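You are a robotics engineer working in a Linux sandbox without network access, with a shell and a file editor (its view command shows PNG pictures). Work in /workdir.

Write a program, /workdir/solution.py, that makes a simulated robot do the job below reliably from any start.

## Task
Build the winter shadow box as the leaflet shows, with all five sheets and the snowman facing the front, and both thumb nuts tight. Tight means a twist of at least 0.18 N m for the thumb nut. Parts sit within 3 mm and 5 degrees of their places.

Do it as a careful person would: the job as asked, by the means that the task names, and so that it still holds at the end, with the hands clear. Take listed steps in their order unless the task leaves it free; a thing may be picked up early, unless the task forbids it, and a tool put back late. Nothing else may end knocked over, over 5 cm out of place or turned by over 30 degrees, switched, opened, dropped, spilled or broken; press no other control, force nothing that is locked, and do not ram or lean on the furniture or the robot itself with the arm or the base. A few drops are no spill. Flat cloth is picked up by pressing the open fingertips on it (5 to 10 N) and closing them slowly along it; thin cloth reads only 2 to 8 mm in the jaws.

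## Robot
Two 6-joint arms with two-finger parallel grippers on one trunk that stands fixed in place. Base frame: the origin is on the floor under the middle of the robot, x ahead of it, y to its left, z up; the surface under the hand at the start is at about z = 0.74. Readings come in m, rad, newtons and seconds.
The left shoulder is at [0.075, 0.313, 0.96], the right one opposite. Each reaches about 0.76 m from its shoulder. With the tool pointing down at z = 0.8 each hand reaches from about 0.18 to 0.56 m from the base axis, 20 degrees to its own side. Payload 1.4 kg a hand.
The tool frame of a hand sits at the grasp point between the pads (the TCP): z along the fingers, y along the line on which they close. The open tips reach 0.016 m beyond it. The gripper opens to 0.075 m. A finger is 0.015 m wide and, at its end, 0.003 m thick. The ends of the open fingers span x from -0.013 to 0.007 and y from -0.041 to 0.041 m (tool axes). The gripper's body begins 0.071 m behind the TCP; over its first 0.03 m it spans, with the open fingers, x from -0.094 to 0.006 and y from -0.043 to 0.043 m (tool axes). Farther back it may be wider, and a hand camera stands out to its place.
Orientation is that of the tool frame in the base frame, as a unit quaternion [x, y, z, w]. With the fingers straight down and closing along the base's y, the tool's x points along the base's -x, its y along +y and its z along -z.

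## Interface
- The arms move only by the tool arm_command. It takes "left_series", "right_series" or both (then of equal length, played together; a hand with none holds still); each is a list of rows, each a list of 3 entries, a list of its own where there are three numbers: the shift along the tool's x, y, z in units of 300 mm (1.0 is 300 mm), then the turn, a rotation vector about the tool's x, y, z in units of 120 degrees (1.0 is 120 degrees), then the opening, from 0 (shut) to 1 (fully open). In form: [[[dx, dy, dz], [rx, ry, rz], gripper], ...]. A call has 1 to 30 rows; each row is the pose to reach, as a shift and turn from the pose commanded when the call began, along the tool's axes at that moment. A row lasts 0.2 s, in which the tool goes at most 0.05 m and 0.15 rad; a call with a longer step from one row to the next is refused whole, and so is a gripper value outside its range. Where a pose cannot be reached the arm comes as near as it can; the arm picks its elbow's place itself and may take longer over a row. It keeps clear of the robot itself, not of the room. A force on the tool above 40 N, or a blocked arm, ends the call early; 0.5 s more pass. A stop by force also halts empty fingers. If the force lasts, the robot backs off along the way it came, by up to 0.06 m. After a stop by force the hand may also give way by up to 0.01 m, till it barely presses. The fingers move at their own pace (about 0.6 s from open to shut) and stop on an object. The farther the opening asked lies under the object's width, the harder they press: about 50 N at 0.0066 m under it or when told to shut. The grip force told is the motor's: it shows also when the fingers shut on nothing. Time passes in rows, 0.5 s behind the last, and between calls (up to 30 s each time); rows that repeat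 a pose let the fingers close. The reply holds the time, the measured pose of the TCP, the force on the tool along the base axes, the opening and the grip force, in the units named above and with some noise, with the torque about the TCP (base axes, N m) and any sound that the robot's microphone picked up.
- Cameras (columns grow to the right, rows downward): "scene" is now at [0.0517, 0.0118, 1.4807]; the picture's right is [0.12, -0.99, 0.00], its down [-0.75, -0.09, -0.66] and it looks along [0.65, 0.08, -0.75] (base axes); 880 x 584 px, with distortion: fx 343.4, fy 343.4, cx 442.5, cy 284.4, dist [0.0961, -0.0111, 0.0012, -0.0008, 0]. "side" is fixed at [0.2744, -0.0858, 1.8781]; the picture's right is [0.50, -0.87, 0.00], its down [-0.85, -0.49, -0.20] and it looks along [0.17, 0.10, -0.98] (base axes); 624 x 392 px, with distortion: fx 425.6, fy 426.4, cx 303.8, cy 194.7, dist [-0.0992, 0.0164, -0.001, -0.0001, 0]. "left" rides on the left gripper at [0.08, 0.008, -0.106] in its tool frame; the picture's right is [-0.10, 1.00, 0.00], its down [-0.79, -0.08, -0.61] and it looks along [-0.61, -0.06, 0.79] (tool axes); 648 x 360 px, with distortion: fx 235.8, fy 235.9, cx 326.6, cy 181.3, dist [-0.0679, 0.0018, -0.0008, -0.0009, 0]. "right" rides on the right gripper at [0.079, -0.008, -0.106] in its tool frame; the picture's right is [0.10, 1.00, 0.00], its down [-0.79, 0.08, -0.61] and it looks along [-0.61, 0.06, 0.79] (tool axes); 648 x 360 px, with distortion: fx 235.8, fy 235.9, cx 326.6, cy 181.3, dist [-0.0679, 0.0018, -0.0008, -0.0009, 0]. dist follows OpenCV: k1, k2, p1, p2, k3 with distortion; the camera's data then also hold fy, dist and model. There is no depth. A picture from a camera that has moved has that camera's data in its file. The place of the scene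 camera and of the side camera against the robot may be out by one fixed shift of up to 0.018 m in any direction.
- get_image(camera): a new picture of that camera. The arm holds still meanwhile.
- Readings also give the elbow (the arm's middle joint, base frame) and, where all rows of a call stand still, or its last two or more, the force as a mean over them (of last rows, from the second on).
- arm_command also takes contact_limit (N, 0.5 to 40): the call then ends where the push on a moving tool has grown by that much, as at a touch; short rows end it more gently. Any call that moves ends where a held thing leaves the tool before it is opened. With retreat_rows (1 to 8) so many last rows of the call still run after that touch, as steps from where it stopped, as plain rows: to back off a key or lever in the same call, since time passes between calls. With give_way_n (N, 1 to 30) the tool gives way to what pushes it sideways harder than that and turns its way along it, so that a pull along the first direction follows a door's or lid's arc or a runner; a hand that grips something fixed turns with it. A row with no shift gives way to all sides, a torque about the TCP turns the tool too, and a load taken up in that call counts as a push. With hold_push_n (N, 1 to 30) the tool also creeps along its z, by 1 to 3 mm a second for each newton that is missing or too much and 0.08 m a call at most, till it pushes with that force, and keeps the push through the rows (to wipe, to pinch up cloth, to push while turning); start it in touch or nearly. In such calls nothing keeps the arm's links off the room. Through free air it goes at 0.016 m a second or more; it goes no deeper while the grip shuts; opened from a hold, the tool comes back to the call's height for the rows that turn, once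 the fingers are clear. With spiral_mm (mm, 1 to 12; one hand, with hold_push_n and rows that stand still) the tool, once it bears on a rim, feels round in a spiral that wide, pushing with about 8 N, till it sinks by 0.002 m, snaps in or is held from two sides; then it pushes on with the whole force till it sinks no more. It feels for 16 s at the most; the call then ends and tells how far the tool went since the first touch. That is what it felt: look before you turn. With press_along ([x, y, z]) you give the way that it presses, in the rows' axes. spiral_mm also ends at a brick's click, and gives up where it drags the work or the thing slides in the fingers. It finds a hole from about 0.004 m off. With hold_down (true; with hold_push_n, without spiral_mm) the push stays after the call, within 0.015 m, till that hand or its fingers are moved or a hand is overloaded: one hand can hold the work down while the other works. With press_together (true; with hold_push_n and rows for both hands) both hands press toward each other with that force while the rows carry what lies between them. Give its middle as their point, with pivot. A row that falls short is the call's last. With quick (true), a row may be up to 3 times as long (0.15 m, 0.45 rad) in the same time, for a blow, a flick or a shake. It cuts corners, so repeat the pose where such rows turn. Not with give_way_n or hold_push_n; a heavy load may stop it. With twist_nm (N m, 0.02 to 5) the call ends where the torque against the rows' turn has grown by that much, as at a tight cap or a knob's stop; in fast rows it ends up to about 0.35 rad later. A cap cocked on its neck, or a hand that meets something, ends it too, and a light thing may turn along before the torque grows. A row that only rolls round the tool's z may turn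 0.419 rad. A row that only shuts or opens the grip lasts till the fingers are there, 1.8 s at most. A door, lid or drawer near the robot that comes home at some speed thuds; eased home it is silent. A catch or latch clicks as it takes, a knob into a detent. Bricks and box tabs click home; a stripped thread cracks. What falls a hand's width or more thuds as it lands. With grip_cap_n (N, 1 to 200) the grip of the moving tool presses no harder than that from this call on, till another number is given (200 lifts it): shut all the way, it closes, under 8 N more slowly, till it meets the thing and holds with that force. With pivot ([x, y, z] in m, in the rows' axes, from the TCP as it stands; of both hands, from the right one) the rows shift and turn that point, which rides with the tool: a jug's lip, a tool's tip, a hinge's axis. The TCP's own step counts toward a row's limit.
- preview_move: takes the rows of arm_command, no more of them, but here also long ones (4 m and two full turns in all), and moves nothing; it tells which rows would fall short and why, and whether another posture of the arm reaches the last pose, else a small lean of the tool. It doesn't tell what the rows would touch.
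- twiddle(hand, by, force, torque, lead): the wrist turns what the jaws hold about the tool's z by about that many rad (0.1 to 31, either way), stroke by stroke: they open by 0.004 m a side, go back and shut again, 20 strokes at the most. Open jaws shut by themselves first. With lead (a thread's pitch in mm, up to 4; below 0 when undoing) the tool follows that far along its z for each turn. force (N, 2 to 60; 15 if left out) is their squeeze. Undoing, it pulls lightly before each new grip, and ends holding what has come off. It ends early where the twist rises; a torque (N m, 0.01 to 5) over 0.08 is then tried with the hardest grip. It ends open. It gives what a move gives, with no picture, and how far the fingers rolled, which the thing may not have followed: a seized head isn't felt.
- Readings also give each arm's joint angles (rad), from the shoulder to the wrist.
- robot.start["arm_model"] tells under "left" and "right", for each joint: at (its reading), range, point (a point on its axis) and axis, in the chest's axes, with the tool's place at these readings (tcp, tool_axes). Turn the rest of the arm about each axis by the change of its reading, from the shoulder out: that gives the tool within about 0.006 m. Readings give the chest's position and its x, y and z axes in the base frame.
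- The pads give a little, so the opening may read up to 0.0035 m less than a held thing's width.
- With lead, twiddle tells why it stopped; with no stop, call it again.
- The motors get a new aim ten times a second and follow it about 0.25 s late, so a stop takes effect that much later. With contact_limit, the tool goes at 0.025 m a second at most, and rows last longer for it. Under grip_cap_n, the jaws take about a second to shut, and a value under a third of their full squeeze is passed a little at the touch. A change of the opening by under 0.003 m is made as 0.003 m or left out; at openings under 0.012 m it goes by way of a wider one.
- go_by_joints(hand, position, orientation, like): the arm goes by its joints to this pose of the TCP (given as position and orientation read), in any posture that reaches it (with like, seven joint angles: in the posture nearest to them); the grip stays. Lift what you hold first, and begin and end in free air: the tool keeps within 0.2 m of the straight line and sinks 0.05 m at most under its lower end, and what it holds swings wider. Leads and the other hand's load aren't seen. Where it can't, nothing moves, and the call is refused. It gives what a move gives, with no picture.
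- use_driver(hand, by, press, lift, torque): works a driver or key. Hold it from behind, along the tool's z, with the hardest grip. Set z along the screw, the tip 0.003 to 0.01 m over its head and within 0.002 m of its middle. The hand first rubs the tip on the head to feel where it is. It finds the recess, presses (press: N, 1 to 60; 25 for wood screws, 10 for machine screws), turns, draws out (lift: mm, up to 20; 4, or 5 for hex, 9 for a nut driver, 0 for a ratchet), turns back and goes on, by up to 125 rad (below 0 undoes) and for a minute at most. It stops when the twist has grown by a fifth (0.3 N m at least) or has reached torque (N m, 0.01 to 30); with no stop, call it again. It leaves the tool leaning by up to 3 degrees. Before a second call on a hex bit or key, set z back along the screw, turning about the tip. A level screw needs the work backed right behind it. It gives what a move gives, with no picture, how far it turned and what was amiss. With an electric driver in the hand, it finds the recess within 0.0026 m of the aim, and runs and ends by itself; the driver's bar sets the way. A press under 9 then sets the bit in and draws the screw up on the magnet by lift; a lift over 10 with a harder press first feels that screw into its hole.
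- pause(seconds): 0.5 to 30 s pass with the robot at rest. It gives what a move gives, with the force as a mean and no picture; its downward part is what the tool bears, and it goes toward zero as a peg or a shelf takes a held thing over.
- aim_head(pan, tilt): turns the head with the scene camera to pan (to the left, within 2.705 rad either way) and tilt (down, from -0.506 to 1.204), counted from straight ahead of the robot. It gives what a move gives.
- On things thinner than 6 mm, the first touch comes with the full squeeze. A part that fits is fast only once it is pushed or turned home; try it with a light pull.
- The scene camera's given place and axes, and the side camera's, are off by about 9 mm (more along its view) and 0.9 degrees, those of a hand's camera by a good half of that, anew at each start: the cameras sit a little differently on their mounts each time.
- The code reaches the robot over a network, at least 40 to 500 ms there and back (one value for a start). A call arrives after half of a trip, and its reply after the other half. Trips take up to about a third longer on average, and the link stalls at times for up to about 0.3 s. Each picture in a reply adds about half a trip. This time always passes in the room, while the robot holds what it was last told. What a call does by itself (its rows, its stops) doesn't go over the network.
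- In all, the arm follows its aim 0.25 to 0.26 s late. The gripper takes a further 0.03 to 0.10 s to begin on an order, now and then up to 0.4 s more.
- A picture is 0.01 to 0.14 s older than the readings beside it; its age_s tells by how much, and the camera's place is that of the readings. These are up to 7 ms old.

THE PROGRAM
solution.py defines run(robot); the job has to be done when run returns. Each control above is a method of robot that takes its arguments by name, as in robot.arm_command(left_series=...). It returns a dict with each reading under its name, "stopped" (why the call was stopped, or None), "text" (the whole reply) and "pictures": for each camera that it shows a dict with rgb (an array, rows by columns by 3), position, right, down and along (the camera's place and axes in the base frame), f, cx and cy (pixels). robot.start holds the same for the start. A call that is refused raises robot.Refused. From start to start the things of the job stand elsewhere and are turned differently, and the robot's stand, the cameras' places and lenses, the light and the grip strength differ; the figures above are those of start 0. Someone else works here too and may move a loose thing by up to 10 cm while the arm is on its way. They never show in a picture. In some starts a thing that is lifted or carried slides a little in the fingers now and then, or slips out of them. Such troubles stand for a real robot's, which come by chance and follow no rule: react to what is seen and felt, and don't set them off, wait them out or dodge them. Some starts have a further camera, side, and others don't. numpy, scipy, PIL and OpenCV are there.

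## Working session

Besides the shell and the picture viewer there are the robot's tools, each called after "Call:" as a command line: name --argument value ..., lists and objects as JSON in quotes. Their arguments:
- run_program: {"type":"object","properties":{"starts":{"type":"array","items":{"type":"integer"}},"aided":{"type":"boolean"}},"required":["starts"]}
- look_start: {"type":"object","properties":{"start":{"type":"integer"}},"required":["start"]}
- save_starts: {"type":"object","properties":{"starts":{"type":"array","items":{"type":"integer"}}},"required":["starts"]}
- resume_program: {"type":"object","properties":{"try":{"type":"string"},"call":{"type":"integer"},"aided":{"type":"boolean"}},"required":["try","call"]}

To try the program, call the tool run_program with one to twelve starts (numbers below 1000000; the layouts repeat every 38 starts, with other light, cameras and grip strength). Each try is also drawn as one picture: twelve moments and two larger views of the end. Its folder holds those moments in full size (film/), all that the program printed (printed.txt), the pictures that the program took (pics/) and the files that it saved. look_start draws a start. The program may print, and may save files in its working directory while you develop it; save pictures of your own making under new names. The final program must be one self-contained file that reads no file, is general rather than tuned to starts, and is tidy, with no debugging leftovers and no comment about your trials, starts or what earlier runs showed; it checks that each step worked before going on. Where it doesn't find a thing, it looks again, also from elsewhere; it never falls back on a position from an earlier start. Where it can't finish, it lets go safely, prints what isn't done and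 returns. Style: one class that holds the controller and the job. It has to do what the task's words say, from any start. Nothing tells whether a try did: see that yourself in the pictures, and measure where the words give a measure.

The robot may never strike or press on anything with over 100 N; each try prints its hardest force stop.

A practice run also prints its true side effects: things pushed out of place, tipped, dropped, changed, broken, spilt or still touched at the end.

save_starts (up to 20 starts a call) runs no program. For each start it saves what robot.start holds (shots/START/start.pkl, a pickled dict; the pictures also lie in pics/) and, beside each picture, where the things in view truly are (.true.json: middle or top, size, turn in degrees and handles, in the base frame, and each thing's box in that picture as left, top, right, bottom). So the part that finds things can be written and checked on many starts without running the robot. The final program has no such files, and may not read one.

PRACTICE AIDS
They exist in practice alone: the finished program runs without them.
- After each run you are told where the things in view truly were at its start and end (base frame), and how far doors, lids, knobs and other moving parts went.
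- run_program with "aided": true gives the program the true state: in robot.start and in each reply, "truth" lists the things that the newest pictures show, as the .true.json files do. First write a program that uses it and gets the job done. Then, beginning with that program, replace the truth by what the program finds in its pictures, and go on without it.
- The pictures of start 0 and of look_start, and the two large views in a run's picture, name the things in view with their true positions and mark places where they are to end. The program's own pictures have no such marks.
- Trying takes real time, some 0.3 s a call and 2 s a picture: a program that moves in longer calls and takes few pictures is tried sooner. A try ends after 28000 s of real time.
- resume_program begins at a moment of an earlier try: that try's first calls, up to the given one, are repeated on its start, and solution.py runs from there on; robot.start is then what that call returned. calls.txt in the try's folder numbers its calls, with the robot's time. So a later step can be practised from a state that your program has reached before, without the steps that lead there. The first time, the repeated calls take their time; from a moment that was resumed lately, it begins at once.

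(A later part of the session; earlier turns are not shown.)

Call:
run_program --starts '[7,9,25,23,2,34]' --aided true

```text
start 7: the program ran to its end; ended at 372 s after 174 calls; force stops 0; side effects: none; picture: runs/035_start7/film.png
truly, at the start (base frame, m): night sky sheet middle [0.482, 0.373, 0.799], turned -90.0 degrees; village sheet middle [0.617, 0.373, 0.799], turned -90.0 degrees; fir wood sheet middle [0.437, 0.373, 0.799], turned -90.0 degrees; snowdrift sheet middle [0.572, 0.373, 0.799], turned -90.0 degrees; front arch sheet middle [0.527, 0.373, 0.799], turned -90.0 degrees; shadow box roof middle [0.585, -0.09, 0.764], turned -90.0 degrees; wooden snowman figure middle [0.511, -0.276, 0.752], turned -4.0 degrees; wooden fir figure middle [0.448, -0.278, 0.752], turned -51.0 degrees; thumb nut middle [0.463, -0.017, 0.755], turned 16.0 degrees; thumb nut middle [0.42, -0.093, 0.755], turned -96.0 degrees
truly, at the end (base frame, m): night sky sheet middle [0.523, 0.358, 0.799], turned -95.0 degrees; village sheet middle [0.657, 0.345, 0.799], turned -95.0 degrees; fir wood sheet middle [0.481, 0.361, 0.799], turned -95.0 degrees; snowdrift sheet middle [0.612, 0.349, 0.799], turned -95.0 degrees; front arch sheet middle [0.564, 0.354, 0.799], turned -95.0 degrees; shadow box roof middle [0.584, -0.112, 0.764], turned -95.0 degrees; wooden snowman figure middle [0.511, -0.277, 0.752], turned -7.0 degrees; wooden fir figure middle [0.448, -0.278, 0.752], turned -51.0 degrees; thumb nut middle [0.468, -0.029, 0.755], turned 11.0 degrees; thumb nut middle [0.419, -0.1, 0.755], turned -101.0 degrees
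-1.3 -15.8  -7.9]
DBG find snowman scene [(0.78, 0.71, 1.0, True), (0.53, 0.39, 0.49, True)]
build failed: the snowman cannot be made out
Traceback (most recent call last):
  File "solution.py", line 2028, in attempt
    step(*arguments)
    ~~~~^^^^^^^^^^^^
  File "solution.py", line 2043, in build
    self.complete(name)
    ~~~~~~~~~~~~~^^^^^^
  File "solution.py", line 2009, in complete
    if (self.fit_figure if name in FIGURES else self.fit_sheet if name in SLOTS
       ~~~~~~~~~~~~~~~~~~~~~~~~~~~~~~~~~~~~~~~~~~~~~~~~~~~~~~~~~~~~~~~~~~~~~~~~
  File "solution.py", line 1864, in fit_figure
    self.examine(name)
    ~~~~~~~~~~~~^^^^^^
  File "solution.py", line 1288, in examine
    raise Trouble(f"the {name} cannot be made out")
<run_path>.Trouble: the snowman cannot be made out
DBG haul 4 [[1.8, 0.3, -2.1], [-13.0, -5.6, -1.9]] [[3.9, 0.2, -0.5], [2.6, 0.3, -0.5]]
DBG haul 8 [[-2.8, -1.1, -3.2], [1.7, -0.2, -0.5]] [[5.8, 0.2, -0.5], [0.4, -0.3, -0.5]]
DBG haul 12 [[9.1, -0.5, -3.1], [1.0, 1.1, -0.3]] [[5.3, -0.0, -0.5], [0.8, 0.0, -0.5]]
DBG haul 12 [[8.8, -0.4, -3.3], [0.2, 2.1, -0.8]] [[6.1, -0.1, -0.5], [0.9, 0.1, -0.5]]
DBG haul 12 [[4.1, -0.4, -3.3], [-2.0, 1.4, -0.6]] [[6.8, -0.1, -0.5], [0.9, 0.2, -0.5]]
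DBG haul 12 [[-12.0, -0.4, -4.1], [-3.1, 0.5, -0.7]] [[7.1, -0.1, -0.5], [0.8, 0.3, -0.5]]
[138 p35] DBG sight left 0.15 0.8 706 [ -20.9  -16.6    0.3   -0.1    0.2 -185.4]
[140 p36] DBG sight left 0.15 0.93 419 [ 0.8 -0.3  1.9 -0.4 -5.  -0.4]
[143 p37] DBG sight right 0.15 0.9 503 [-0.2  2.9 -1.3 -0.7 -1.3 -6.4]
[145 p38] DBG sight right 0.15 0.81 542 [-2.2 -4.8 -6.2 -4.6  0.9  4.9]
DBG pushed [ -19.8  -11.6    0.     0.     0.  -171.8]
DBG haul 4 [[1.6, 4.3, 2.7], [10.0, 1.7, -1.1]] [[-0.4, -2.1, -0.5], [4.7, -0.5, -0.5]]
DBG haul 5 [[1.2, 3.2, 2.7], [-1.1, 5.4, -1.9]] [[-0.3, -1.9, -0.5], [5.5, -0.4, -0.5]]
[166 p39] DBG sight left 0.15 0.51 663 [ 18.3 -11.9   7.7  16.  -95.4 -89.2]
[168 p40] DBG sight left 0.15 0.59 406 [ 17.6 -11.2   3.9 -11.3 -54.9 -88.9]
[171 p41] DBG sight right 0.15 0.51 468 [ 10.1 -13.7   0.9 -17.4 -11.8 -83.8]
[173 p42] DBG sight right 0.15 0.87 509 [ 16.1 -12.1  -1.3  -6.4   3.1 -92.9]
DBG pushed [ 16.1 -11.    0.    0.    0.  -89.8]
Not done: snowman, fir, night sky, village, fir wood, snowdrift, front arch, roof, first nut, second nut

=== end call 174 clock 371.5 cpu 39

start 9: the program ran to its end; ended at 43 s after 21 calls; force stops 0; side effects: none; picture: runs/035_start9/film.png
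truly, at the start (base frame, m): night sky sheet middle [0.482, 0.173, 0.799], turned -90.0 degrees; village sheet middle [0.617, 0.173, 0.799], turned -90.0 degrees; fir wood sheet middle [0.437, 0.173, 0.799], turned -90.0 degrees; snowdrift sheet middle [0.572, 0.173, 0.799], turned -90.0 degrees; front arch sheet middle [0.527, 0.173, 0.799], turned -90.0 degrees; shadow box roof middle [0.585, -0.29, 0.764], turned -90.0 degrees; wooden snowman figure middle [0.412, -0.202, 0.778], turned 11.0 degrees; wooden fir figure middle [0.321, -0.315, 0.753], turned 114.0 degrees; thumb nut middle [0.472, -0.202, 0.755], turned 90.0 degrees; thumb nut middle [0.436, -0.283, 0.755], turned 10.0 degrees
truly, at the end (base frame, m): night sky sheet middle [0.482, 0.173, 0.799], turned -90.0 degrees; village sheet middle [0.617, 0.173, 0.799], turned -90.0 degrees; fir wood sheet middle [0.437, 0.173, 0.799], turned -90.0 degrees; snowdrift sheet middle [0.572, 0.173, 0.799], turned -90.0 degrees; front arch sheet middle [0.527, 0.173, 0.799], turned -90.0 degrees; shadow box roof middle [0.585, -0.29, 0.764], turned -90.0 degrees; wooden snowman figure middle [0.412, -0.202, 0.778], turned 11.0 degrees; wooden fir figure middle [0.321, -0.315, 0.753], turned 114.0 degrees; thumb nut middle [0.472, -0.202, 0.755], turned 90.0 degrees; thumb nut middle [0.436, -0.283, 0.755], turned 10.0 degrees
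[4 p0] DBG sight scene 0.07 0.83 856 [ 0.  -0.  16.1 -2.7 21.5  0. ]
DBG sheets [1, 4, 0, 3, 2] [0.4 0.9 1.  1.  0.9]
DBG find roof scene [(0.98, 0.89, 0.77, False)]
DBG find snowman scene [(0.65, 0.77, 1.0, False), (0.49, 0.55, 0.99, True), (0.48, 0.51, 1.01, True)]
DBG find fir scene [(0.65, 0.88, 1.0, True), (0.66, 0.5, 1.0, False)]
DBG find first nut scene [(0.88, 0.97, 1.0, False), (0.86, 0.95, 1.0, False)]
DBG find second nut scene [(0.86, 0.95, 1.0, False)]
[6 p1] [8 p2] DBG sight left 0.15 0.63 520 [  8.1  -4.8  -5.6  27.3  23.2 -75.8]
[10 p3] DBG sight left 0.15 0.47 559 [ 13.4  -1.5   0.5  25.5 -48.9 -66.8]
[12 p4] DBG sight left 0.15 0.55 634 [  5.8  -2.3  -4.8  52.7  22.  -71.4]
[14 p5] DBG sight left 0.15 0.5 549 [  8.2  -1.7  -4.1  28.6   2.1 -43.5]
[16 p6] DBG sight left 0.15 0.66 560 [  9.3  -4.9  -6.9  31.6  12.6 -82.7]
[18 p7] DBG sight left 0.15 0.48 513 [  9.8  -3.6   8.4  67.5 -61.6 -74.1]
[20 p8] DBG sight left 0.15 0.46 556 [  5.5   4.3  -4.5  29.2 -10.  -18.4]
build failed: the left hand's camera cannot be calibrated
Traceback (most recent call last):
  File "solution.py", line 2028, in attempt
    step(*arguments)
    ~~~~^^^^^^^^^^^^
  File "solution.py", line 2036, in build
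    self.prepare()
    ~~~~~~~~~~~~^^
  File "solution.py", line 1745, in prepare
    raise Trouble(f"the {hand} hand's camera cannot be calibrated")
<run_path>.Trouble: the left hand's camera cannot be calibrated
Not done: snowman, fir, night sky, village, fir wood, snowdrift, front arch, roof, first nut, second nut

=== end call 21 clock 42.9 cpu 7

start 25: the program ran to its end; ended at 1357 s after 663 calls; force stops 0; side effects: none; picture: runs/035_start25/film.png
truly, at the start (base frame, m): night sky sheet middle [0.482, 0.273, 0.799], turned -90.0 degrees; village sheet middle [0.617, 0.273, 0.799], turned -90.0 degrees; fir wood sheet middle [0.437, 0.273, 0.799], turned -90.0 degrees; snowdrift sheet middle [0.572, 0.273, 0.799], turned -90.0 degrees; front arch sheet middle [0.527, 0.273, 0.799], turned -90.0 degrees; shadow box roof middle [0.593, -0.268, 0.764], turned -106.0 degrees; wooden snowman figure middle [0.408, -0.381, 0.752], turned -177.0 degrees; wooden fir figure middle [0.335, -0.201, 0.753], turned -40.0 degrees; thumb nut middle [0.472, -0.081, 0.755], turned 104.0 degrees; thumb nut middle [0.437, -0.162, 0.755], turned 90.0 degrees
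truly, at the end (base frame, m): night sky sheet middle [0.58, 0.038, 0.811], turned -90.0 degrees; village sheet middle [0.56, 0.038, 0.811], turned -90.0 degrees; fir wood sheet middle [0.54, 0.038, 0.811], turned -90.0 degrees; snowdrift sheet middle [0.52, 0.038, 0.811], turned -90.0 degrees; front arch sheet middle [0.5, 0.038, 0.811], turned -90.0 degrees; shadow box roof middle [0.539, 0.038, 0.877], turned -90.0 degrees; wooden snowman figure middle [0.465, 0.078, 0.79], turned -92.0 degrees; wooden fir figure middle [0.466, -0.007, 0.791], turned 39.0 degrees; thumb nut middle [0.54, 0.116, 0.877], turned -164.0 degrees; thumb nut middle [0.54, -0.041, 0.877], turned 64.0 degrees
troke True [0.01, -0.16, 0.01] [2.8, 2.1, 2.1] 0.024 [-2.3  1.5  3. ]
DBG stroke True [0.01, -0.05, 0.03] [3.5, 2.5, 1.5] 0.024 [-2.3  0.9  3.1]
DBG stroke True [0.1, -0.22, 0.06] [2.7, 1.4, 2.9] 0.024 [-1.5  1.   2.2]
DBG stroke True [0.01, -0.13, 0.05] [3.4, 2.5, 1.3] 0.024 [-2.5  1.2  2.8]
DBG stroke True [-0.13, 0.19, 0.09] [3.5, 3.1, 2.4] 0.024 [-2.2  0.9  3.1]
DBG stroke True [0.18, -0.33, 0.04] [3.0, 1.2, 1.9] 0.024 [-3.2  1.2  3.5]
DBG stroke True [0.08, -0.22, 0.06] [3.4, 1.3, 1.3] 0.024 [-2.3  1.   3.2]
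DBG stop stopped in row 15 (right hand): the torque grew by the amount asked; the commanded pose is now the measured one []
DBG stroke False [-0.08, -0.07, -0.04] [-0.4, 0.1, 0.6] 0.0238 [-3.1  2.4  2. ]
DBG torques [0.0, 0.32, 0.39, 0.43, 0.48]
[618 p112] DBG sight right 0.0 0.92 117 [ 0.8 -0.7 -0.5 -0.6  2.9 -5.7]
DBG refit roof 0.94 100 [-1.1 -0.1  0.9] TRUE [ 0.7 -0.3 -1.9] yaw 180 vs 179.7 tilt 0 vs 0
DBG sits roof [-0.7 -0.4  0. ] 0.0 TRUE [-0.3 -0.3 -1. ] yaw 180 vs 179.7 tilt 0 vs 0
[621 p113] DBG sight right 0.0 0.86 310 [ 0.3 -0.7  0.  -3.4 -0.7 -7.9]
DBG on stud 0.79 67 [ 0.4 -0.4 -0.2] TRUE [-1.  -0.  -0.3] yaw -26 vs -0.0 tilt 0 vs 0

=== second nut call 621 clock 1259.6 cpu 71
DBG haul 4 [[-0.4, -1.7, -0.2], [-0.6, 0.8, -2.6]] [[3.9, -0.3, -0.5], [4.0, 0.2, -0.5]]
DBG haul 8 [[-2.6, -1.9, -0.3], [-2.1, 0.2, -3.2]] [[3.7, -0.7, -0.5], [3.9, 0.4, -0.5]]
DBG haul 12 [[-4.4, -0.0, -1.2], [-5.1, -1.4, -3.7]] [[4.0, -1.1, -0.5], [4.4, 0.5, -0.5]]
[648 p114] DBG sight left 0.15 0.96 431 [ 6.1 -0.5 -0.2  0.1 -2.4 -0.4]
[650 p115] DBG sight left 0.15 0.81 403 [-0.4  0.1 -0.8 -0.5 -1.8  1.3]
[653 p116] DBG sight right 0.15 0.93 470 [ 0.3 -0.  -0.6  0.8 -2.  -1.9]
[655 p117] DBG sight right 0.15 0.76 376 [ 0.5  0.   0.9 -0.4 -3.7 -1.1]
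DBG pushed [ 5.8 -0.4  0.   0.   0.  -1. ]
[659 p118] DBG sight right 0.0 0.86 195 [-0.7 -0.3 -0.5  1.   3.7  1.5]
DBG refit snowman 0.82 152 [-0.7  0.5  0.6] TRUE [-0.4 -0.2 -1.1] yaw 178 vs 177.8 tilt 0 vs 0
DBG face 0.24 0 0 0.49
DBG face turn 0.0 TRUE [-1.1 -0.2 -0.5] yaw 178 vs 177.8 tilt 0 vs 0
DBG sits snowman [0.2 0.3 0. ] -2.2 TRUE [-1.1 -0.2 -0.5] yaw 178 vs 177.8 tilt 0 vs 0
[662 p119] DBG sight right 0.0 0.93 121 [-0.4 -1.  -0.3 -6.   6.2 -8.7]
DBG refit fir 0.77 124 [-0.7 -0.3  0.5] TRUE [-1.5  1.  -0.5] yaw -51 vs 80.1 tilt 0 vs 0
DBG sits fir [ 2.2 -1.   0. ] 0.0 TRUE [-2.2  1.   0. ] yaw -51 vs 80.1 tilt 0 vs 0
The shadow box is built and both nuts are tight.

=== end call 663 clock 1357.1 cpu 74

start 23: the program ran to its end; ended at 256 s after 132 calls; force stops 0; side effects: none; picture: runs/035_start23/film.png
truly, at the start (base frame, m): night sky sheet middle [0.482, 0.173, 0.799], turned -90.0 degrees; village sheet middle [0.617, 0.173, 0.799], turned -90.0 degrees; fir wood sheet middle [0.437, 0.173, 0.799], turned -90.0 degrees; snowdrift sheet middle [0.572, 0.173, 0.799], turned -90.0 degrees; front arch sheet middle [0.527, 0.173, 0.799], turned -90.0 degrees; shadow box roof middle [0.596, -0.332, 0.764], turned -77.0 degrees; wooden snowman figure middle [0.492, -0.343, 0.778], turned -82.0 degrees; wooden fir figure middle [0.352, -0.035, 0.753], turned -102.0 degrees; thumb nut middle [0.467, -0.268, 0.755], turned 164.0 degrees; thumb nut middle [0.439, -0.314, 0.755], turned 93.0 degrees; shadow box frame middle [0.513, -0.062, 0.815], turned -90.0 degrees; shadow box board middle [0.527, -0.062, 0.751], turned -90.0 degrees
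truly, at the end (base frame, m): night sky sheet middle [0.452, 0.179, 0.799], turned -83.0 degrees; village sheet middle [0.594, 0.195, 0.799], turned -83.0 degrees; fir wood sheet middle [0.413, 0.175, 0.799], turned -83.0 degrees; snowdrift sheet middle [0.542, 0.189, 0.799], turned -83.0 degrees; front arch sheet middle [0.497, 0.184, 0.799], turned -83.0 degrees; shadow box roof middle [0.626, -0.308, 0.764], turned -73.0 degrees; wooden snowman figure middle [0.527, -0.332, 0.778], turned -76.0 degrees; wooden fir figure middle [0.464, -0.401, 0.779], turned -118.0 degrees; thumb nut middle [0.493, -0.26, 0.755], turned 171.0 degrees; thumb nut middle [0.471, -0.309, 0.755], turned 99.0 degrees
: row 1 (row 1: the arm would meet the other arm; short by 0.02 m and 0.035 rad)']
DBG stop None ['left hand out of reach, approached as far as the arm can: row 1 (row 1: the arm would meet the other arm; short by 0.02 m and 0.035 rad)']
DBG stop None ['left hand out of reach, approached as far as the arm can: row 1 (row 1: the arm would meet the other arm; short by 0.018 m and 0.017 rad)']
build failed: the left hand finds no free way to [0.2 0.4 1. ]
Traceback (most recent call last):
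  File "solution.py", line 2028, in attempt
    step(*arguments)
    ~~~~^^^^^^^^^^^^
  File "solution.py", line 2040, in build
    self.draw_board_near()
    ~~~~~~~~~~~~~~~~~~~~^^
  File "solution.py", line 1799, in draw_board_near
    self.find_board_again(shifted(self.box, *slid[:2]))
    ~~~~~~~~~~~~~~~~~~~~~^^^^^^^^^^^^^^^^^^^^^^^^^^^^^^
  File "solution.py", line 1776, in find_board_again
    self.park(hand)
    ~~~~~~~~~^^^^^^
  File "solution.py", line 1417, in park
    self.travel(hand, self.home(hand))
    ~~~~~~~~~~~^^^^^^^^^^^^^^^^^^^^^^^
  File "solution.py", line 1410, in travel
    raise Blocked(f"the {hand} hand finds no free way to {goal[:3, 3].round(3)}")
<run_path>.Blocked: the left hand finds no free way to [0.2 0.4 1. ]
DBG stop stopped in row 11 (left hand): the held thing left the tool; the commanded pose is now the measured one []
DBG stop stopped in row 6 (right hand): the held thing left the tool; the commanded pose is now the measured one []
DBG haul 4 [[-2.8, 2.3, -3.9], [-0.7, 1.2, -1.2]] [[3.7, 0.2, -0.5], [3.8, 0.0, -0.5]]
DBG haul 8 [[-7.0, 0.6, -8.2], [11.5, 3.0, -1.3]] [[1.2, 1.3, -0.5], [5.1, 0.4, -0.5]]
DBG haul 12 [[15.3, -2.2, -6.8], [5.8, 1.4, -1.9]] [[0.9, 1.0, -0.5], [5.2, 1.0, -0.5]]
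DBG haul 12 [[14.7, -2.8, -6.9], [5.4, 1.5, -2.2]] [[2.1, 0.8, -0.5], [5.6, 1.0, -0.5]]
DBG haul 12 [[12.2, -2.9, -7.5], [3.2, 0.9, -2.7]] [[3.3, 0.7, -0.5], [6.0, 1.1, -0.5]]
DBG haul 12 [[-7.2, -1.9, -9.4], [-18.5, -5.0, -6.1]] [[4.2, 0.5, -0.5], [6.3, 1.2, -0.5]]
[124 p22] DBG sight left 0.15 0.29 667 [  22.1  -43.7   26.7  -47.6 -115.2 -138.6]
[126 p23] DBG sight left 0.15 0.29 476 [  1.4  15.9 -10.8  36.7  31.1  83. ]
[129 p24] DBG sight right 0.15 0.31 616 [ 24.2   5.1  20.2  32.3 -89.4 -18. ]
[131 p25] DBG sight right 0.15 0.33 437 [  9.6  40.1  27.2 151.7 -35.7  -6.1]
DBG pushed [ 0.  0.  0.  0.  0. -0.]
Not done: snowman, fir, night sky, village, fir wood, snowdrift, front arch, roof, first nut, second nut

=== end call 132 clock 255.5 cpu 14

start 2: the program ran to its end; ended at 220 s after 110 calls; force stops 1, the hardest at 40 N; side effects: none; picture: runs/035_start2/film.png
truly, at the start (base frame, m): night sky sheet middle [0.482, 0.223, 0.799], turned -90.0 degrees; village sheet middle [0.617, 0.223, 0.799], turned -90.0 degrees; fir wood sheet middle [0.437, 0.223, 0.799], turned -90.0 degrees; snowdrift sheet middle [0.572, 0.223, 0.799], turned -90.0 degrees; front arch sheet middle [0.527, 0.223, 0.799], turned -90.0 degrees; shadow box roof middle [0.61, -0.267, 0.764], turned 77.0 degrees; wooden snowman figure middle [0.413, -0.155, 0.778], turned 6.0 degrees; wooden fir figure middle [0.486, -0.223, 0.779], turned -143.0 degrees; thumb nut middle [0.472, -0.152, 0.755], turned 90.0 degrees; thumb nut middle [0.437, -0.212, 0.755], turned 90.0 degrees; shadow box frame middle [0.513, -0.012, 0.815], turned -90.0 degrees; shadow box board middle [0.527, -0.012, 0.751], turned -90.0 degrees
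truly, at the end (base frame, m): night sky sheet middle [0.498, 0.191, 0.799], turned -102.0 degrees; village sheet middle [0.63, 0.162, 0.799], turned -102.0 degrees; fir wood sheet middle [0.459, 0.243, 0.799], turned -102.0 degrees; snowdrift sheet middle [0.586, 0.172, 0.799], turned -102.0 degrees; front arch sheet middle [0.543, 0.186, 0.799], turned -103.0 degrees; shadow box roof middle [0.519, -0.314, 0.764], turned 65.0 degrees; wooden snowman figure middle [0.413, -0.196, 0.778], turned -5.0 degrees; wooden fir figure middle [0.405, -0.245, 0.779], turned -155.0 degrees; thumb nut middle [0.414, -0.17, 0.755], turned 103.0 degrees; thumb nut middle [0.359, -0.228, 0.755], turned 70.0 degrees
 arm; short by 0.018 m and 0.017 rad)']
DBG stop None ['left hand out of reach, approached as far as the arm can: row 1 (row 1: the arm would meet the other arm; short by 0.018 m and 0.017 rad)']
build failed: the left hand finds no free way to [0.2 0.4 1. ]
Traceback (most recent call last):
  File "solution.py", line 2028, in attempt
    step(*arguments)
    ~~~~^^^^^^^^^^^^
  File "solution.py", line 2040, in build
    self.draw_board_near()
    ~~~~~~~~~~~~~~~~~~~~^^
  File "solution.py", line 1799, in draw_board_near
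    self.find_board_again(shifted(self.box, *slid[:2]))
    ~~~~~~~~~~~~~~~~~~~~~^^^^^^^^^^^^^^^^^^^^^^^^^^^^^^
  File "solution.py", line 1776, in find_board_again
    self.park(hand)
    ~~~~~~~~~^^^^^^
  File "solution.py", line 1417, in park
    self.travel(hand, self.home(hand))
    ~~~~~~~~~~~^^^^^^^^^^^^^^^^^^^^^^^
  File "solution.py", line 1410, in travel
    raise Blocked(f"the {hand} hand finds no free way to {goal[:3, 3].round(3)}")
<run_path>.Blocked: the left hand finds no free way to [0.2 0.4 1. ]
DBG stop stopped in row 12 (left hand): the held thing left the tool; the commanded pose is now the measured one []
DBG stop stopped in row 12 (left hand): the force on the tool passed its limit at 40 N (the readings are from after the stop); the commanded pose is now the measured one []
DBG stop stopped in row 3 (left hand): the arm was blocked (hand on something outside); the commanded pose is now the measured one []
DBG haul 4 [[-28.3, 57.1, -52.1], [1.8, -11.4, -6.2]] [[-7.6, 9.9, -0.5], [2.1, -2.6, -0.5]]
DBG haul 8 [[2.5, -29.8, -2.5], [-5.8, 15.9, -6.2]] [[7.2, 0.4, -0.5], [2.1, -2.2, -0.5]]
DBG haul 12 [[-1.5, 5.0, -1.9], [5.9, 6.0, -5.9]] [[5.2, -2.8, -0.5], [1.4, 1.1, -0.5]]
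DBG haul 12 [[-1.6, 4.1, -2.0], [5.1, 4.9, -5.2]] [[5.0, -2.5, -0.5], [1.9, 1.4, -0.5]]
DBG haul 12 [[-1.6, 4.1, -1.6], [2.1, 2.7, -5.3]] [[4.9, -2.2, -0.5], [2.3, 1.7, -0.5]]
DBG haul 12 [[-1.6, 3.9, -1.9], [-1.1, 0.6, -5.4]] [[4.8, -2.0, -0.5], [2.4, 1.9, -0.5]]
[102 p16] DBG sight left 0.15 0.38 587 [-10.8  -7.8  -6.3 -10.5  41.3 -11.9]
[104 p17] DBG sight left 0.15 0.36 443 [ -15.4   10.6  -13.2   84.4   -3.1 -106. ]
[107 p18] DBG sight right 0.15 0.32 571 [ 18.1 -15.6   8.9 -47.2 -68.6 -10.7]
[109 p19] DBG sight right 0.15 0.31 526 [ -23.8  -29.1  -25.6 -135.5   37.6  125.7]
DBG pushed [0. 0. 0. 0. 0. 0.]
Not done: snowman, fir, night sky, village, fir wood, snowdrift, front arch, roof, first nut, second nut

=== end call 110 clock 220.1 cpu 12

start 34: the program ran to its end; ended at 308 s after 178 calls; force stops 13, the hardest at 54 N; side effects: none; picture: runs/035_start34/film.png
truly, at the start (base frame, m): night sky sheet middle [0.532, 0.223, 0.799], turned -90.0 degrees; village sheet middle [0.667, 0.223, 0.799], turned -90.0 degrees; fir wood sheet middle [0.487, 0.223, 0.799], turned -90.0 degrees; snowdrift sheet middle [0.622, 0.223, 0.799], turned -90.0 degrees; front arch sheet middle [0.577, 0.223, 0.799], turned -90.0 degrees; shadow box roof middle [0.635, -0.24, 0.764], turned -90.0 degrees; wooden snowman figure middle [0.399, -0.265, 0.752], turned 89.0 degrees; wooden fir figure middle [0.577, -0.422, 0.752], turned -157.0 degrees; thumb nut middle [0.522, -0.152, 0.755], turned 90.0 degrees; thumb nut middle [0.47, -0.19, 0.755], turned 162.0 degrees
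truly, at the end (base frame, m): night sky sheet middle [0.517, 0.193, 0.799], turned -105.0 degrees; village sheet middle [0.647, 0.158, 0.799], turned -105.0 degrees; fir wood sheet middle [0.473, 0.203, 0.799], turned -105.0 degrees; snowdrift sheet middle [0.604, 0.17, 0.799], turned -105.0 degrees; front arch sheet middle [0.558, 0.187, 0.799], turned -105.0 degrees; shadow box roof middle [0.506, -0.285, 0.764], turned -109.0 degrees; wooden snowman figure middle [0.329, -0.27, 0.778], turned -145.0 degrees; wooden fir figure middle [0.577, -0.422, 0.752], turned -157.0 degrees; thumb nut middle [0.473, -0.166, 0.755], turned 118.0 degrees; thumb nut middle [0.361, -0.251, 0.755], turned 86.0 degrees
t at 48 N (the readings are from after the stop); the commanded pose is now the measured one []
DBG stop stopped in row 5 (right hand): the force on the tool passed its limit at 42 N (the readings are from after the stop); the commanded pose is now the measured one []
DBG stop stopped in row 5 (right hand): the force on the tool passed its limit at 43 N (the readings are from after the stop); the commanded pose is now the measured one []
DBG haul 12 [[-41.9, 3.7, -17.5], [19.5, -14.0, -57.6]] [[9.5, 1.8, -0.5], [-2.5, -16.0, -0.5]]
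DBG stop stopped in row 5 (right hand): the force on the tool passed its limit at 41 N (the readings are from after the stop); the commanded pose is now the measured one []
DBG stop stopped in row 5 (right hand): the force on the tool passed its limit at 42 N (the readings are from after the stop); the commanded pose is now the measured one []
DBG stop stopped in row 2 (right hand): the force on the tool passed its limit at 40 N (the readings are from after the stop); the commanded pose is now the measured one []
DBG haul 16 [[8.4, -6.6, -17.7], [25.0, 2.4, -60.1]] [[1.3, 2.2, -0.5], [4.4, -15.6, -0.5]]
DBG haul 16 [[4.7, -7.8, -16.3], [-3.2, 18.4, -53.8]] [[2.0, 1.8, -0.5], [6.4, -15.5, -0.5]]
DBG haul 16 [[4.5, -8.6, -16.3], [-3.6, 19.6, -52.7]] [[2.4, 1.3, -0.5], [6.2, -14.4, -0.5]]
DBG haul 16 [[4.7, -9.7, -16.4], [-4.2, 19.8, -52.9]] [[2.7, 0.8, -0.5], [5.9, -13.2, -0.5]]
DBG haul 16 [[4.6, -9.5, -16.4], [-4.7, 19.8, -53.3]] [[3.1, 0.2, -0.5], [5.5, -12.0, -0.5]]
DBG haul 16 [[4.3, -9.2, -16.4], [-6.6, 19.0, -54.4]] [[3.5, -0.4, -0.5], [5.2, -10.8, -0.5]]
DBG haul 16 [[4.0, -9.1, -16.5], [-7.8, 18.3, -54.4]] [[3.8, -0.9, -0.5], [4.6, -9.7, -0.5]]
DBG haul 16 [[3.0, -7.7, -16.1], [-8.9, 18.3, -53.2]] [[4.2, -1.5, -0.5], [4.0, -8.6, -0.5]]
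DBG haul 16 [[2.5, -6.6, -15.7], [-9.2, 17.6, -53.0]] [[4.4, -1.9, -0.5], [3.3, -7.5, -0.5]]
[167 p22] DBG sight left 0.15 0.31 410 [  34.4   33.7   25.2   73.9 -128.6  105.7]
[169 p23] DBG sight left 0.15 0.32 482 [-47.   22.3 -25.9  70.4 164.7  11.2]
DBG stop stopped in row 22 (right hand): the held thing left the tool; the commanded pose is now the measured one []
[175 p24] DBG sight right 0.15 0.34 723 [  2.6  41.8  17.8 100.9 -48.6 108.1]
[177 p25] DBG sight right 0.15 0.29 451 [  7.1  30.9  26.7 125.5  -4.8 -22.4]
DBG pushed [0. 0. 0. 0. 0. 0.]
Not done: snowman, fir, night sky, village, fir wood, snowdrift, front arch, roof, first nut, second nut

=== end call 178 clock 308.1 cpu 14
```

```bash
cd /workdir; for s in 23 2 34; do echo "--- $s"; cut -c1-220 runs/035_start$s/printed.txt | awk '/=== cleared/{f=1} f' | head -24; done
```

```text
--- 23
=== cleared call 55 clock 109.4 cpu 8
[59 p20] DBG sight left 0.0 0.88 354 [0.  2.4 0.3 5.8 1.6 2.8]
[63 p21] DBG sight right 0.0 0.8 254 [ 1.4 -0.4  0.2 -2.2 -1.5 -4.6]
DBG walls [0.0222, 0.0222]
DBG haul 4 [[-0.9, 1.3, 0.9], [0.1, -0.8, 0.4]] [[-3.8, 0.2, -2.0], [-3.8, -0.1, -2.0]]
DBG haul 8 [[-0.9, 1.4, 0.8], [-0.9, -1.2, 0.0]] [[-3.8, 0.5, -2.0], [-3.8, -0.4, -2.0]]
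DBG haul 11 [[0.4, 1.4, 1.0], [-0.4, -0.9, -0.3]] [[-3.8, 0.7, -2.0], [-3.8, -0.6, -2.0]]
DBG stop None ['left hand out of reach, approached as far as the arm can: row 1 (row 1: the arm would meet the other arm; short by 0.026 m and 0.035 rad)']
DBG stop None ['left hand out of reach, approached as far as the arm can: row 1 (row 1: the arm would meet the other arm; short by 0.02 m and 0.035 rad)']
DBG stop None ['left hand out of reach, approached as far as the arm can: row 1 (row 1: the arm would meet the other arm; short by 0.02 m and 0.035 rad)']
DBG stop None ['left hand out of reach, approached as far as the arm can: row 1 (row 1: the arm would meet the other arm; short by 0.018 m and 0.017 rad)']
build failed: the left hand finds no free way to [0.2 0.4 1. ]
Traceback (most recent call last):
  File "solution.py", line 2028, in attempt
    step(*arguments)
    ~~~~^^^^^^^^^^^^
  File "solution.py", line 2040, in build
    self.draw_board_near()
    ~~~~~~~~~~~~~~~~~~~~^^
  File "solution.py", line 1799, in draw_board_near
    self.find_board_again(shifted(self.box, *slid[:2]))
    ~~~~~~~~~~~~~~~~~~~~~^^^^^^^^^^^^^^^^^^^^^^^^^^^^^^
  File "solution.py", line 1776, in find_board_again
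    self.park(hand)
--- 2
=== cleared call 32 clock 67.6 cpu 6
[35 p14] DBG sight left 0.0 0.87 351 [ 0.   0.7 -0.1  2.5 -0.7  1.4]
[39 p15] DBG sight right 0.0 0.86 286 [ 0.7 -0.6 -0.3 -1.4  0.6  0.7]
DBG walls [0.0224, 0.0224]
DBG haul 4 [[-2.2, 1.4, 0.9], [-1.8, -1.2, 1.3]] [[-3.9, 0.3, -2.0], [-3.8, -0.2, -2.0]]
DBG haul 8 [[1.3, 1.8, 0.9], [1.1, -0.6, 1.5]] [[-4.2, 0.6, -2.0], [-3.9, -0.5, -2.0]]
DBG haul 11 [[1.4, 1.4, 0.8], [1.7, -0.4, 1.7]] [[-4.0, 0.8, -2.0], [-3.6, -0.6, -2.0]]
DBG stop None ['left hand out of reach, approached as far as the arm can: row 1 (row 1: the arm would meet the other arm; short by 0.02 m and 0.017 rad)']
DBG stop None ['left hand out of reach, approached as far as the arm can: row 1 (row 1: the arm would meet the other arm; short by 0.019 m and 0.017 rad)']
DBG stop None ['left hand out of reach, approached as far as the arm can: row 1 (row 1: the arm would meet the other arm; short by 0.018 m and 0.017 rad)']
DBG stop None ['left hand out of reach, approached as far as the arm can: row 1 (row 1: the arm would meet the other arm; short by 0.018 m and 0.017 rad)']
build failed: the left hand finds no free way to [0.2 0.4 1. ]
Traceback (most recent call last):
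  File "solution.py", line 2028, in attempt
    step(*arguments)
    ~~~~^^^^^^^^^^^^
  File "solution.py", line 2040, in build
    self.draw_board_near()
    ~~~~~~~~~~~~~~~~~~~~^^
  File "solution.py", line 1799, in draw_board_near
    self.find_board_again(shifted(self.box, *slid[:2]))
    ~~~~~~~~~~~~~~~~~~~~~^^^^^^^^^^^^^^^^^^^^^^^^^^^^^^
  File "solution.py", line 1776, in find_board_again
    self.park(hand)
--- 34
=== cleared call 57 clock 109.4 cpu 8
[61 p20] DBG sight left 0.0 0.92 348 [ 0.1  0.5 -0.8  0.9 -0.7  0.5]
[65 p21] DBG sight right 0.0 0.89 262 [ 0.6 -0.5  0.  -0.8 -0.1 -0.9]
DBG walls [0.0224, 0.0224]
DBG haul 4 [[-1.5, 2.1, 1.6], [-0.9, -1.2, 1.5]] [[-3.8, 0.3, -2.0], [-3.8, -0.1, -2.0]]
DBG haul 8 [[0.9, 0.5, 1.2], [0.8, -3.3, 1.3]] [[-3.9, 0.6, -2.0], [-4.0, -0.7, -2.0]]
DBG haul 12 [[0.5, 2.9, 0.5], [0.9, -1.1, 1.4]] [[-3.8, 1.1, -2.0], [-3.8, -1.1, -2.0]]
DBG haul 15 [[1.1, 2.2, -0.1], [1.1, -2.0, 1.2]] [[-3.7, 1.6, -2.0], [-3.7, -1.4, -2.0]]
DBG stop None ['left hand out of reach, approached as far as the arm can: row 1 (row 1: the arm would meet the other arm; short by 0.015 m and 0.052 rad)']
DBG stop None ['left hand out of reach, approached as far as the arm can: row 1 (row 1: the arm would meet the other arm; short by 0.016 m and 0.017 rad)']
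DBG stop None ['left hand out of reach, approached as far as the arm can: row 1 (row 1: the arm would meet the other arm; short by 0.019 m and 0.035 rad)']
DBG stop None ['left hand out of reach, approached as far as the arm can: row 1 (row 1: the arm would meet the other arm; short by 0.02 m and 0.035 rad)']
DBG stop None ['left hand out of reach, approached as far as the arm can: row 1 (row 1: the arm would meet the other arm; short by 0.021 m and 0.035 rad)']
build failed: the left hand finds no free way to [0.2 0.4 1. ]
Traceback (most recent call last):
  File "solution.py", line 2028, in attempt
    step(*arguments)
    ~~~~^^^^^^^^^^^^
  File "solution.py", line 2040, in build
    self.draw_board_near()
    ~~~~~~~~~~~~~~~~~~~~^^
  File "solution.py", line 1799, in draw_board_near
    self.find_board_again(shifted(self.box, *slid[:2]))
    ~~~~~~~~~~~~~~~~~~~~~^^^^^^^^^^^^^^^^^^^^^^^^^^^^^^
```

View /workdir/runs/035_start2/film.png

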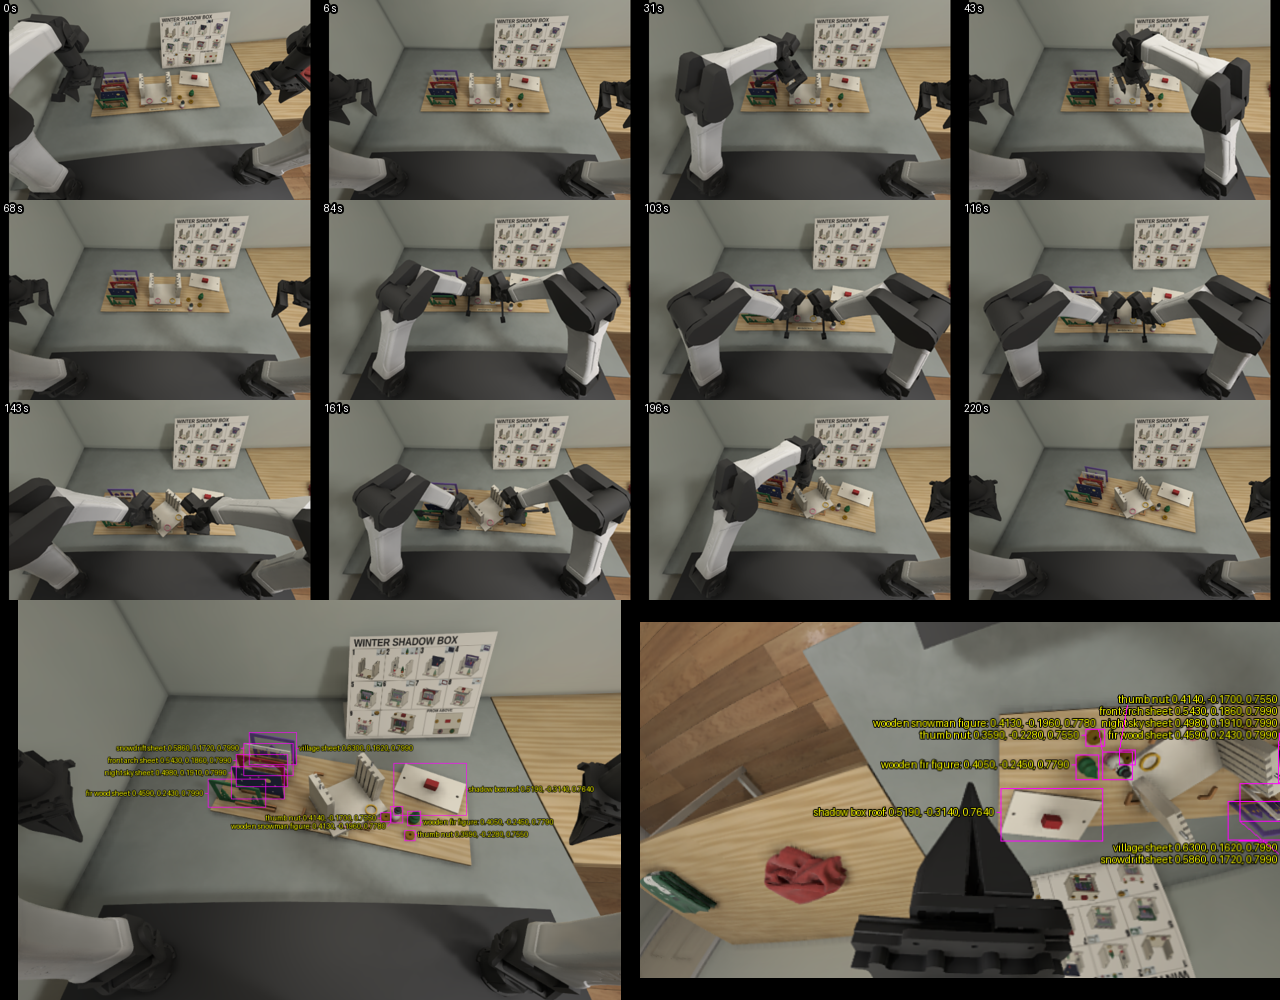

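```bash
cd /workdir && cut -c1-200 runs/035_start7/printed.txt | awk '/=== cleared/{f=1} f' | head -48; cut -c1-150 runs/034_start9/printed.txt | head -22
```

```text
=== cleared call 30 clock 58.7 cpu 8
[33 p13] DBG sight left 0.0 0.45 345 [-3.7  3.8  3.4 13.3 -7.1 25.3]
DBG sight left 0.03 0.83 393 [ 3.6  2.3  1.6  2.6 -4.  -6.5]
[37 p14] DBG sight right 0.0 0.52 251 [  3.2   2.9  -0.3  11.8 -23.1  33.1]
DBG sight right 0.03 0.65 353 [-2.1  3.4 -2.6 -1.1 12.2  2. ]
DBG walls [0.0223, 0.023]
DBG haul 4 [[-0.5, 1.1, 1.6], [-2.2, -4.1, -3.5]] [[-3.6, 0.3, -2.0], [-3.8, -0.6, -2.0]]
DBG haul 8 [[0.8, 3.2, 1.5], [0.5, -2.7, -4.0]] [[-3.6, 0.6, -2.0], [-4.3, -1.6, -2.0]]
DBG haul 11 [[-0.5, 3.1, 1.2], [-0.4, -2.9, -4.8]] [[-3.4, 1.0, -2.0], [-4.2, -2.2, -2.0]]
[60 p15] DBG sight left 0.15 0.82 609 [ 2.  -5.   0.1 -0.5 -3.9 10.2]
[62 p16] DBG sight left 0.15 0.9 498 [-0.1  0.2 -0.  -0.8 -3.2 -0.1]
[65 p17] DBG sight right 0.15 0.83 664 [ 1.1  2.9  1.6  8.8 -1.1  2.4]
[67 p18] DBG sight right 0.15 0.91 518 [ 0.1  1.3  2.9 -0.6 -2.5 -0.9]
[69 p19] DBG sight scene 0.07 0.88 671 [ 18.9   0.   14.4   2.  -15.2  -8. ]
DBG find roof scene [(0.98, 0.95, 0.77, False), (0.54, 0.34, 0.38, False)]
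DBG find snowman scene [(0.82, 0.74, 0.99, True), (0.49, 0.27, 0.52, True)]
DBG find fir scene [(0.59, 0.87, 1.0, True), (0.54, 0.46, 1.0, False), (0.53, 0.36, 0.46, False)]
DBG find first nut scene [(0.85, 0.97, 1.0, False)]
DBG find second nut scene [(0.85, 0.97, 1.0, False)]

=== pulled call 69 clock 137.1 cpu 14
[72 p20] DBG sight right 0.0 0.0 0 [0. 0. 0. 0. 0. 0.]
DBG refit snowman 0.49 174 [ 0.5  1.9 -0.4] TRUE [-4.2 -2.3  0.6] yaw -95 vs 89.4 tilt 95 vs 96
[73 p21] DBG sight scene 0.07 0.88 665 [ 18.9  -0.   14.4   1.8 -15.6  -7.8]
DBG find snowman scene [(0.56, 0.39, 0.52, True), (0.53, 0.42, 0.46, True)]
[76 p22] DBG sight scene 0.07 0.89 672 [ 18.7  -1.8  13.8  -1.4 -16.   -7.9]
DBG find snowman scene [(0.8, 0.71, 1.0, True), (0.55, 0.24, 0.65, True)]
[79 p23] DBG sight right 0.0 0.0 0 [0. 0. 0. 0. 0. 0.]
DBG refit snowman 0.45 165 [ 2.5 -0.8 -0.2] TRUE [-2.2 -0.   0.3] yaw -95 vs 89.3 tilt 95 vs 96
[81 p24] DBG sight scene 0.07 0.87 671 [ 19.1  -0.1  14.4   1.3 -16.6  -7.9]
DBG find snowman scene [(0.55, 0.4, 0.51, True), (0.43, 0.44, 0.24, True)]
[84 p25] DBG sight scene 0.07 0.89 672 [ 18.7  -1.8  13.6  -1.6 -16.1  -7.6]
DBG find snowman scene [(0.79, 0.79, 1.01, True), (0.56, 0.19, 0.64, True)]
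[87 p26] DBG sight right 0.0 0.0 0 [0. 0. 0. 0. 0. 0.]
DBG refit snowman 0.45 139 [-0.4 -0.7 -0.8] TRUE [-3.5  0.2  1.1] yaw -95 vs 85.6 tilt 95 vs 96
[89 p27] DBG sight scene 0.07 0.86 665 [ 19.   -0.1  14.3   1.6 -15.8  -8. ]
DBG find snowman scene [(0.53, 0.56, 0.47, True), (0.54, 0.36, 0.5, True)]
[92 p28] DBG sight scene 0.07 0.89 672 [ 18.8  -1.8  13.6  -1.6 -16.4  -7.6]
DBG find snowman scene [(0.78, 0.78, 1.0, True), (0.55, 0.2, 0.65, True)]
[95 p29] DBG sight right 0.0 0.51 70 [-4.2 -2.6 -0.  -2.8 34.2 -1.2]
DBG refit snowman 0.54 178 [-6.4 -1.9 -0.5] TRUE [5.  1.4 0.9] yaw -95 vs 85.4 tilt 95 vs 96
[97 p30] DBG sight scene 0.07 0.87 663 [ 19.1  -0.2  14.3   1.4 -17.9  -7.9]
DBG find snowman scene [(0.55, 0.48, 0.4, True)]
[100 p31] DBG sight scene 0.07 0.89 672 [ 18.6  -1.8  13.8  -1.4 -16.2  -7.9]
DBG find snowman scene [(0.8, 0.71, 1.01, True), (0.53, 0.35, 0.5, True)]
[103 p32] DBG sight right 0.0 0.0 0 [0. 0. 0. 0. 0. 0.]
DBG refit snowman 0.45 151 [-8.7  7.9 -2.1] TRUE [ 4.3 -8.5  2.3] yaw -95 vs 89.4 tilt 95 vs 96
[105 p33] DBG sight scene 0.07 0.87 665 [ 19.   -0.1  14.3   1.3 -16.   -8. ]
[4 p0] DBG sight scene 0.07 0.82 856 [ 0.  -0.  16.2 -2.9 21.9  0.1]
DBG sheets [1, 4, 0, 3, 2] [0.4 1.  1.  1.  0.7]
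DBG find roof scene [(0.99, 0.85, 0.77, False)]
DBG find snowman scene [(0.67, 0.73, 1.0, False), (0.45, 0.57, 1.0, True), (0.46, 0.57, 1.01, True)]
DBG find fir scene [(0.65, 0.87, 1.0, True), (0.66, 0.5, 1.0, False)]
DBG find first nut scene [(0.88, 0.95, 1.0, False), (0.86, 0.97, 1.0, False)]
DBG find second nut scene [(0.86, 0.97, 1.0, False)]
[6 p1] [8 p2] DBG sight left 0.15 0.63 521 [  8.8  -4.9  -5.9  28.1  22.3 -75.5]
[10 p3] DBG sight left 0.15 0.46 560 [ 12.9  -2.1  -0.2  26.3 -41.4 -65.5]
[12 p4] DBG sight left 0.15 0.54 644 [  5.2  -2.5  -4.7  52.5  24.  -73.5]
[14 p5] DBG sight left 0.15 0.49 558 [  6.5   0.6  -4.2  27.6   7.2 -62.2]
[16 p6] DBG sight left 0.15 0.85 561 [ 11.1  -9.3  -9.4  18.2  17.7 -91.2]
[18 p7] DBG sight left 0.15 0.84 577 [2.3 2.5 1.6 5.6 9.  2.2]
[20 p8] DBG sight left 0.0 0.9 489 [ 0.7  0.7  0.2  1.5 -0.2  0.8]
[23 p9] [25 p10] DBG sight right 0.15 0.92 570 [-17.4  -0.4 -15.2  35.3  79.8 -29.2]
[27 p11] DBG sight right 0.15 0.94 556 [ 0.7  1.   0.6 -4.3 -0.9 -0.9]
[29 p12] DBG sight right 0.0 0.76 461 [-0.9 -0.1  0.3  3.  -0.8 -6.5]
[31 p13] DBG sight right 0.0 0.95 478 [-1.   0.1 -1.  -0.2  2.2  1.5]
[33 p14] DBG sight right 0.0 0.89 484 [-0.4  0.5 -0.6 -1.5  0.7  2.4]

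=== prepared call 34 clock 66.8 cpu 7
[37 p15] DBG sight right 0.0 0.85 340 [ 2.4 -2.4  1.5 -1.6 -4.3  0.4]
```

```bash
cd /workdir && cat > t48.py <<'E'
from lib import *
ims=[]
for k in (20,23,26):
    b,v=from_pic('035_start7',k); T=b.where('snowman'); o=moved(T,SNOWMAN.outline(apply(inv(T),v.pose[:3,3])))
    c=project(v,apply(T,(0,0,.03))[None])[0]; im=draw(v,o[:,:3],5); x,y=(c*5).astype(int); ims.append(im[max(0,y-300):y+300,max(0,x-300):x+300])
for k in (2,4):
    b,v=from_pic('035_start9',k); im=draw(v,moved(b.box,np.vstack([FRAME_OUTLINE,BOARD_OUTLINE]))[:,:3],2); ims.append(im[60:660,350:950])
save(grid([cv2.resize(i,(500,500)) for i in ims],3))
E
python3 t48.py
```

```text
Traceback (most recent call last):
  File "/workdir/t48.py", line 8, in <module>
    save(grid([cv2.resize(i,(500,500)) for i in ims],3))
    ~~~~^^^^^^^^^^^^^^^^^^^^^^^^^^^^^^^^^^^^^^^^^^^^^^^^
TypeError: save() missing 1 required positional argument: 'rgb'
```

```bash
cd /workdir && cat common.py | head -40; sed -i "s/^save(grid/save('v\/a.png',grid/" t48.py && python3 t48.py; ls -la v/a.png
```

```text
import pickle, json, numpy as np, cv2
def K(p): return np.array([[p['f'],0,p['cx']],[0,p.get('fy',p['f']),p['cy']],[0,0,1.]])
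def Rc(p): return np.array([p['right'],p['down'],p['along']],float)
def proj(p,X):
    X=np.asarray(X,float); c=(X-np.asarray(p['position']))@Rc(p).T
    x=c[...,0]/c[...,2]; y=c[...,1]/c[...,2]; r2=x*x+y*y
    k1,k2,p1,p2,k3=p['dist']; d=1+r2*(k1+r2*(k2+r2*k3))
    xd=x*d+2*p1*x*y+p2*(r2+2*x*x); yd=y*d+p1*(r2+2*y*y)+2*p2*x*y
    return np.stack([p['f']*xd+p['cx'],p['fy']*yd+p['cy']],-1)
def ortho(p,x0,x1,y0,y1,z,res):
    xs=np.arange(x1,x0,-res); ys=np.arange(y1,y0,-res)
    X=np.stack(np.broadcast_arrays(xs[:,None],ys[None,:],z),-1)
    uv=proj(p,X).astype(np.float32)
    return cv2.remap(p['rgb'],uv[...,0],uv[...,1],cv2.INTER_CUBIC)
def start(i): return pickle.load(open(f'/workdir/shots/{i}/start.pkl','rb'))
def truth(i,c='scene'): return json.load(open(f'/workdir/shots/{i}/pics/000_{c}.true.json'))['things']
def grid(ims,n):
    h=max(i.shape[0] for i in ims); w=max(i.shape[1] for i in ims)
    ims=[cv2.copyMakeBorder(i,0,h-i.shape[0],0,w-i.shape[1],cv2.BORDER_CONSTANT) for i in ims]
    while len(ims)%n: ims.append(np.zeros_like(ims[0]))
    return np.vstack([np.hstack(ims[j:j+n]) for j in range(0,len(ims),n)])
def save(name,rgb): cv2.imwrite('/workdir/v/'+name+'.png',np.ascontiguousarray(rgb[...,::-1]))
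-rw-r--r-- 1 agent agent 1373346 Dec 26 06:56 v/a.png
```

```bash
cd /workdir && sed -i "s/save('v\/a.png',grid/save('a',grid/" t48.py && python3 t48.py; ls -la v/a.png
```

```text
-rw-r--r-- 1 agent agent 1312230 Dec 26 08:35 v/a.png
```

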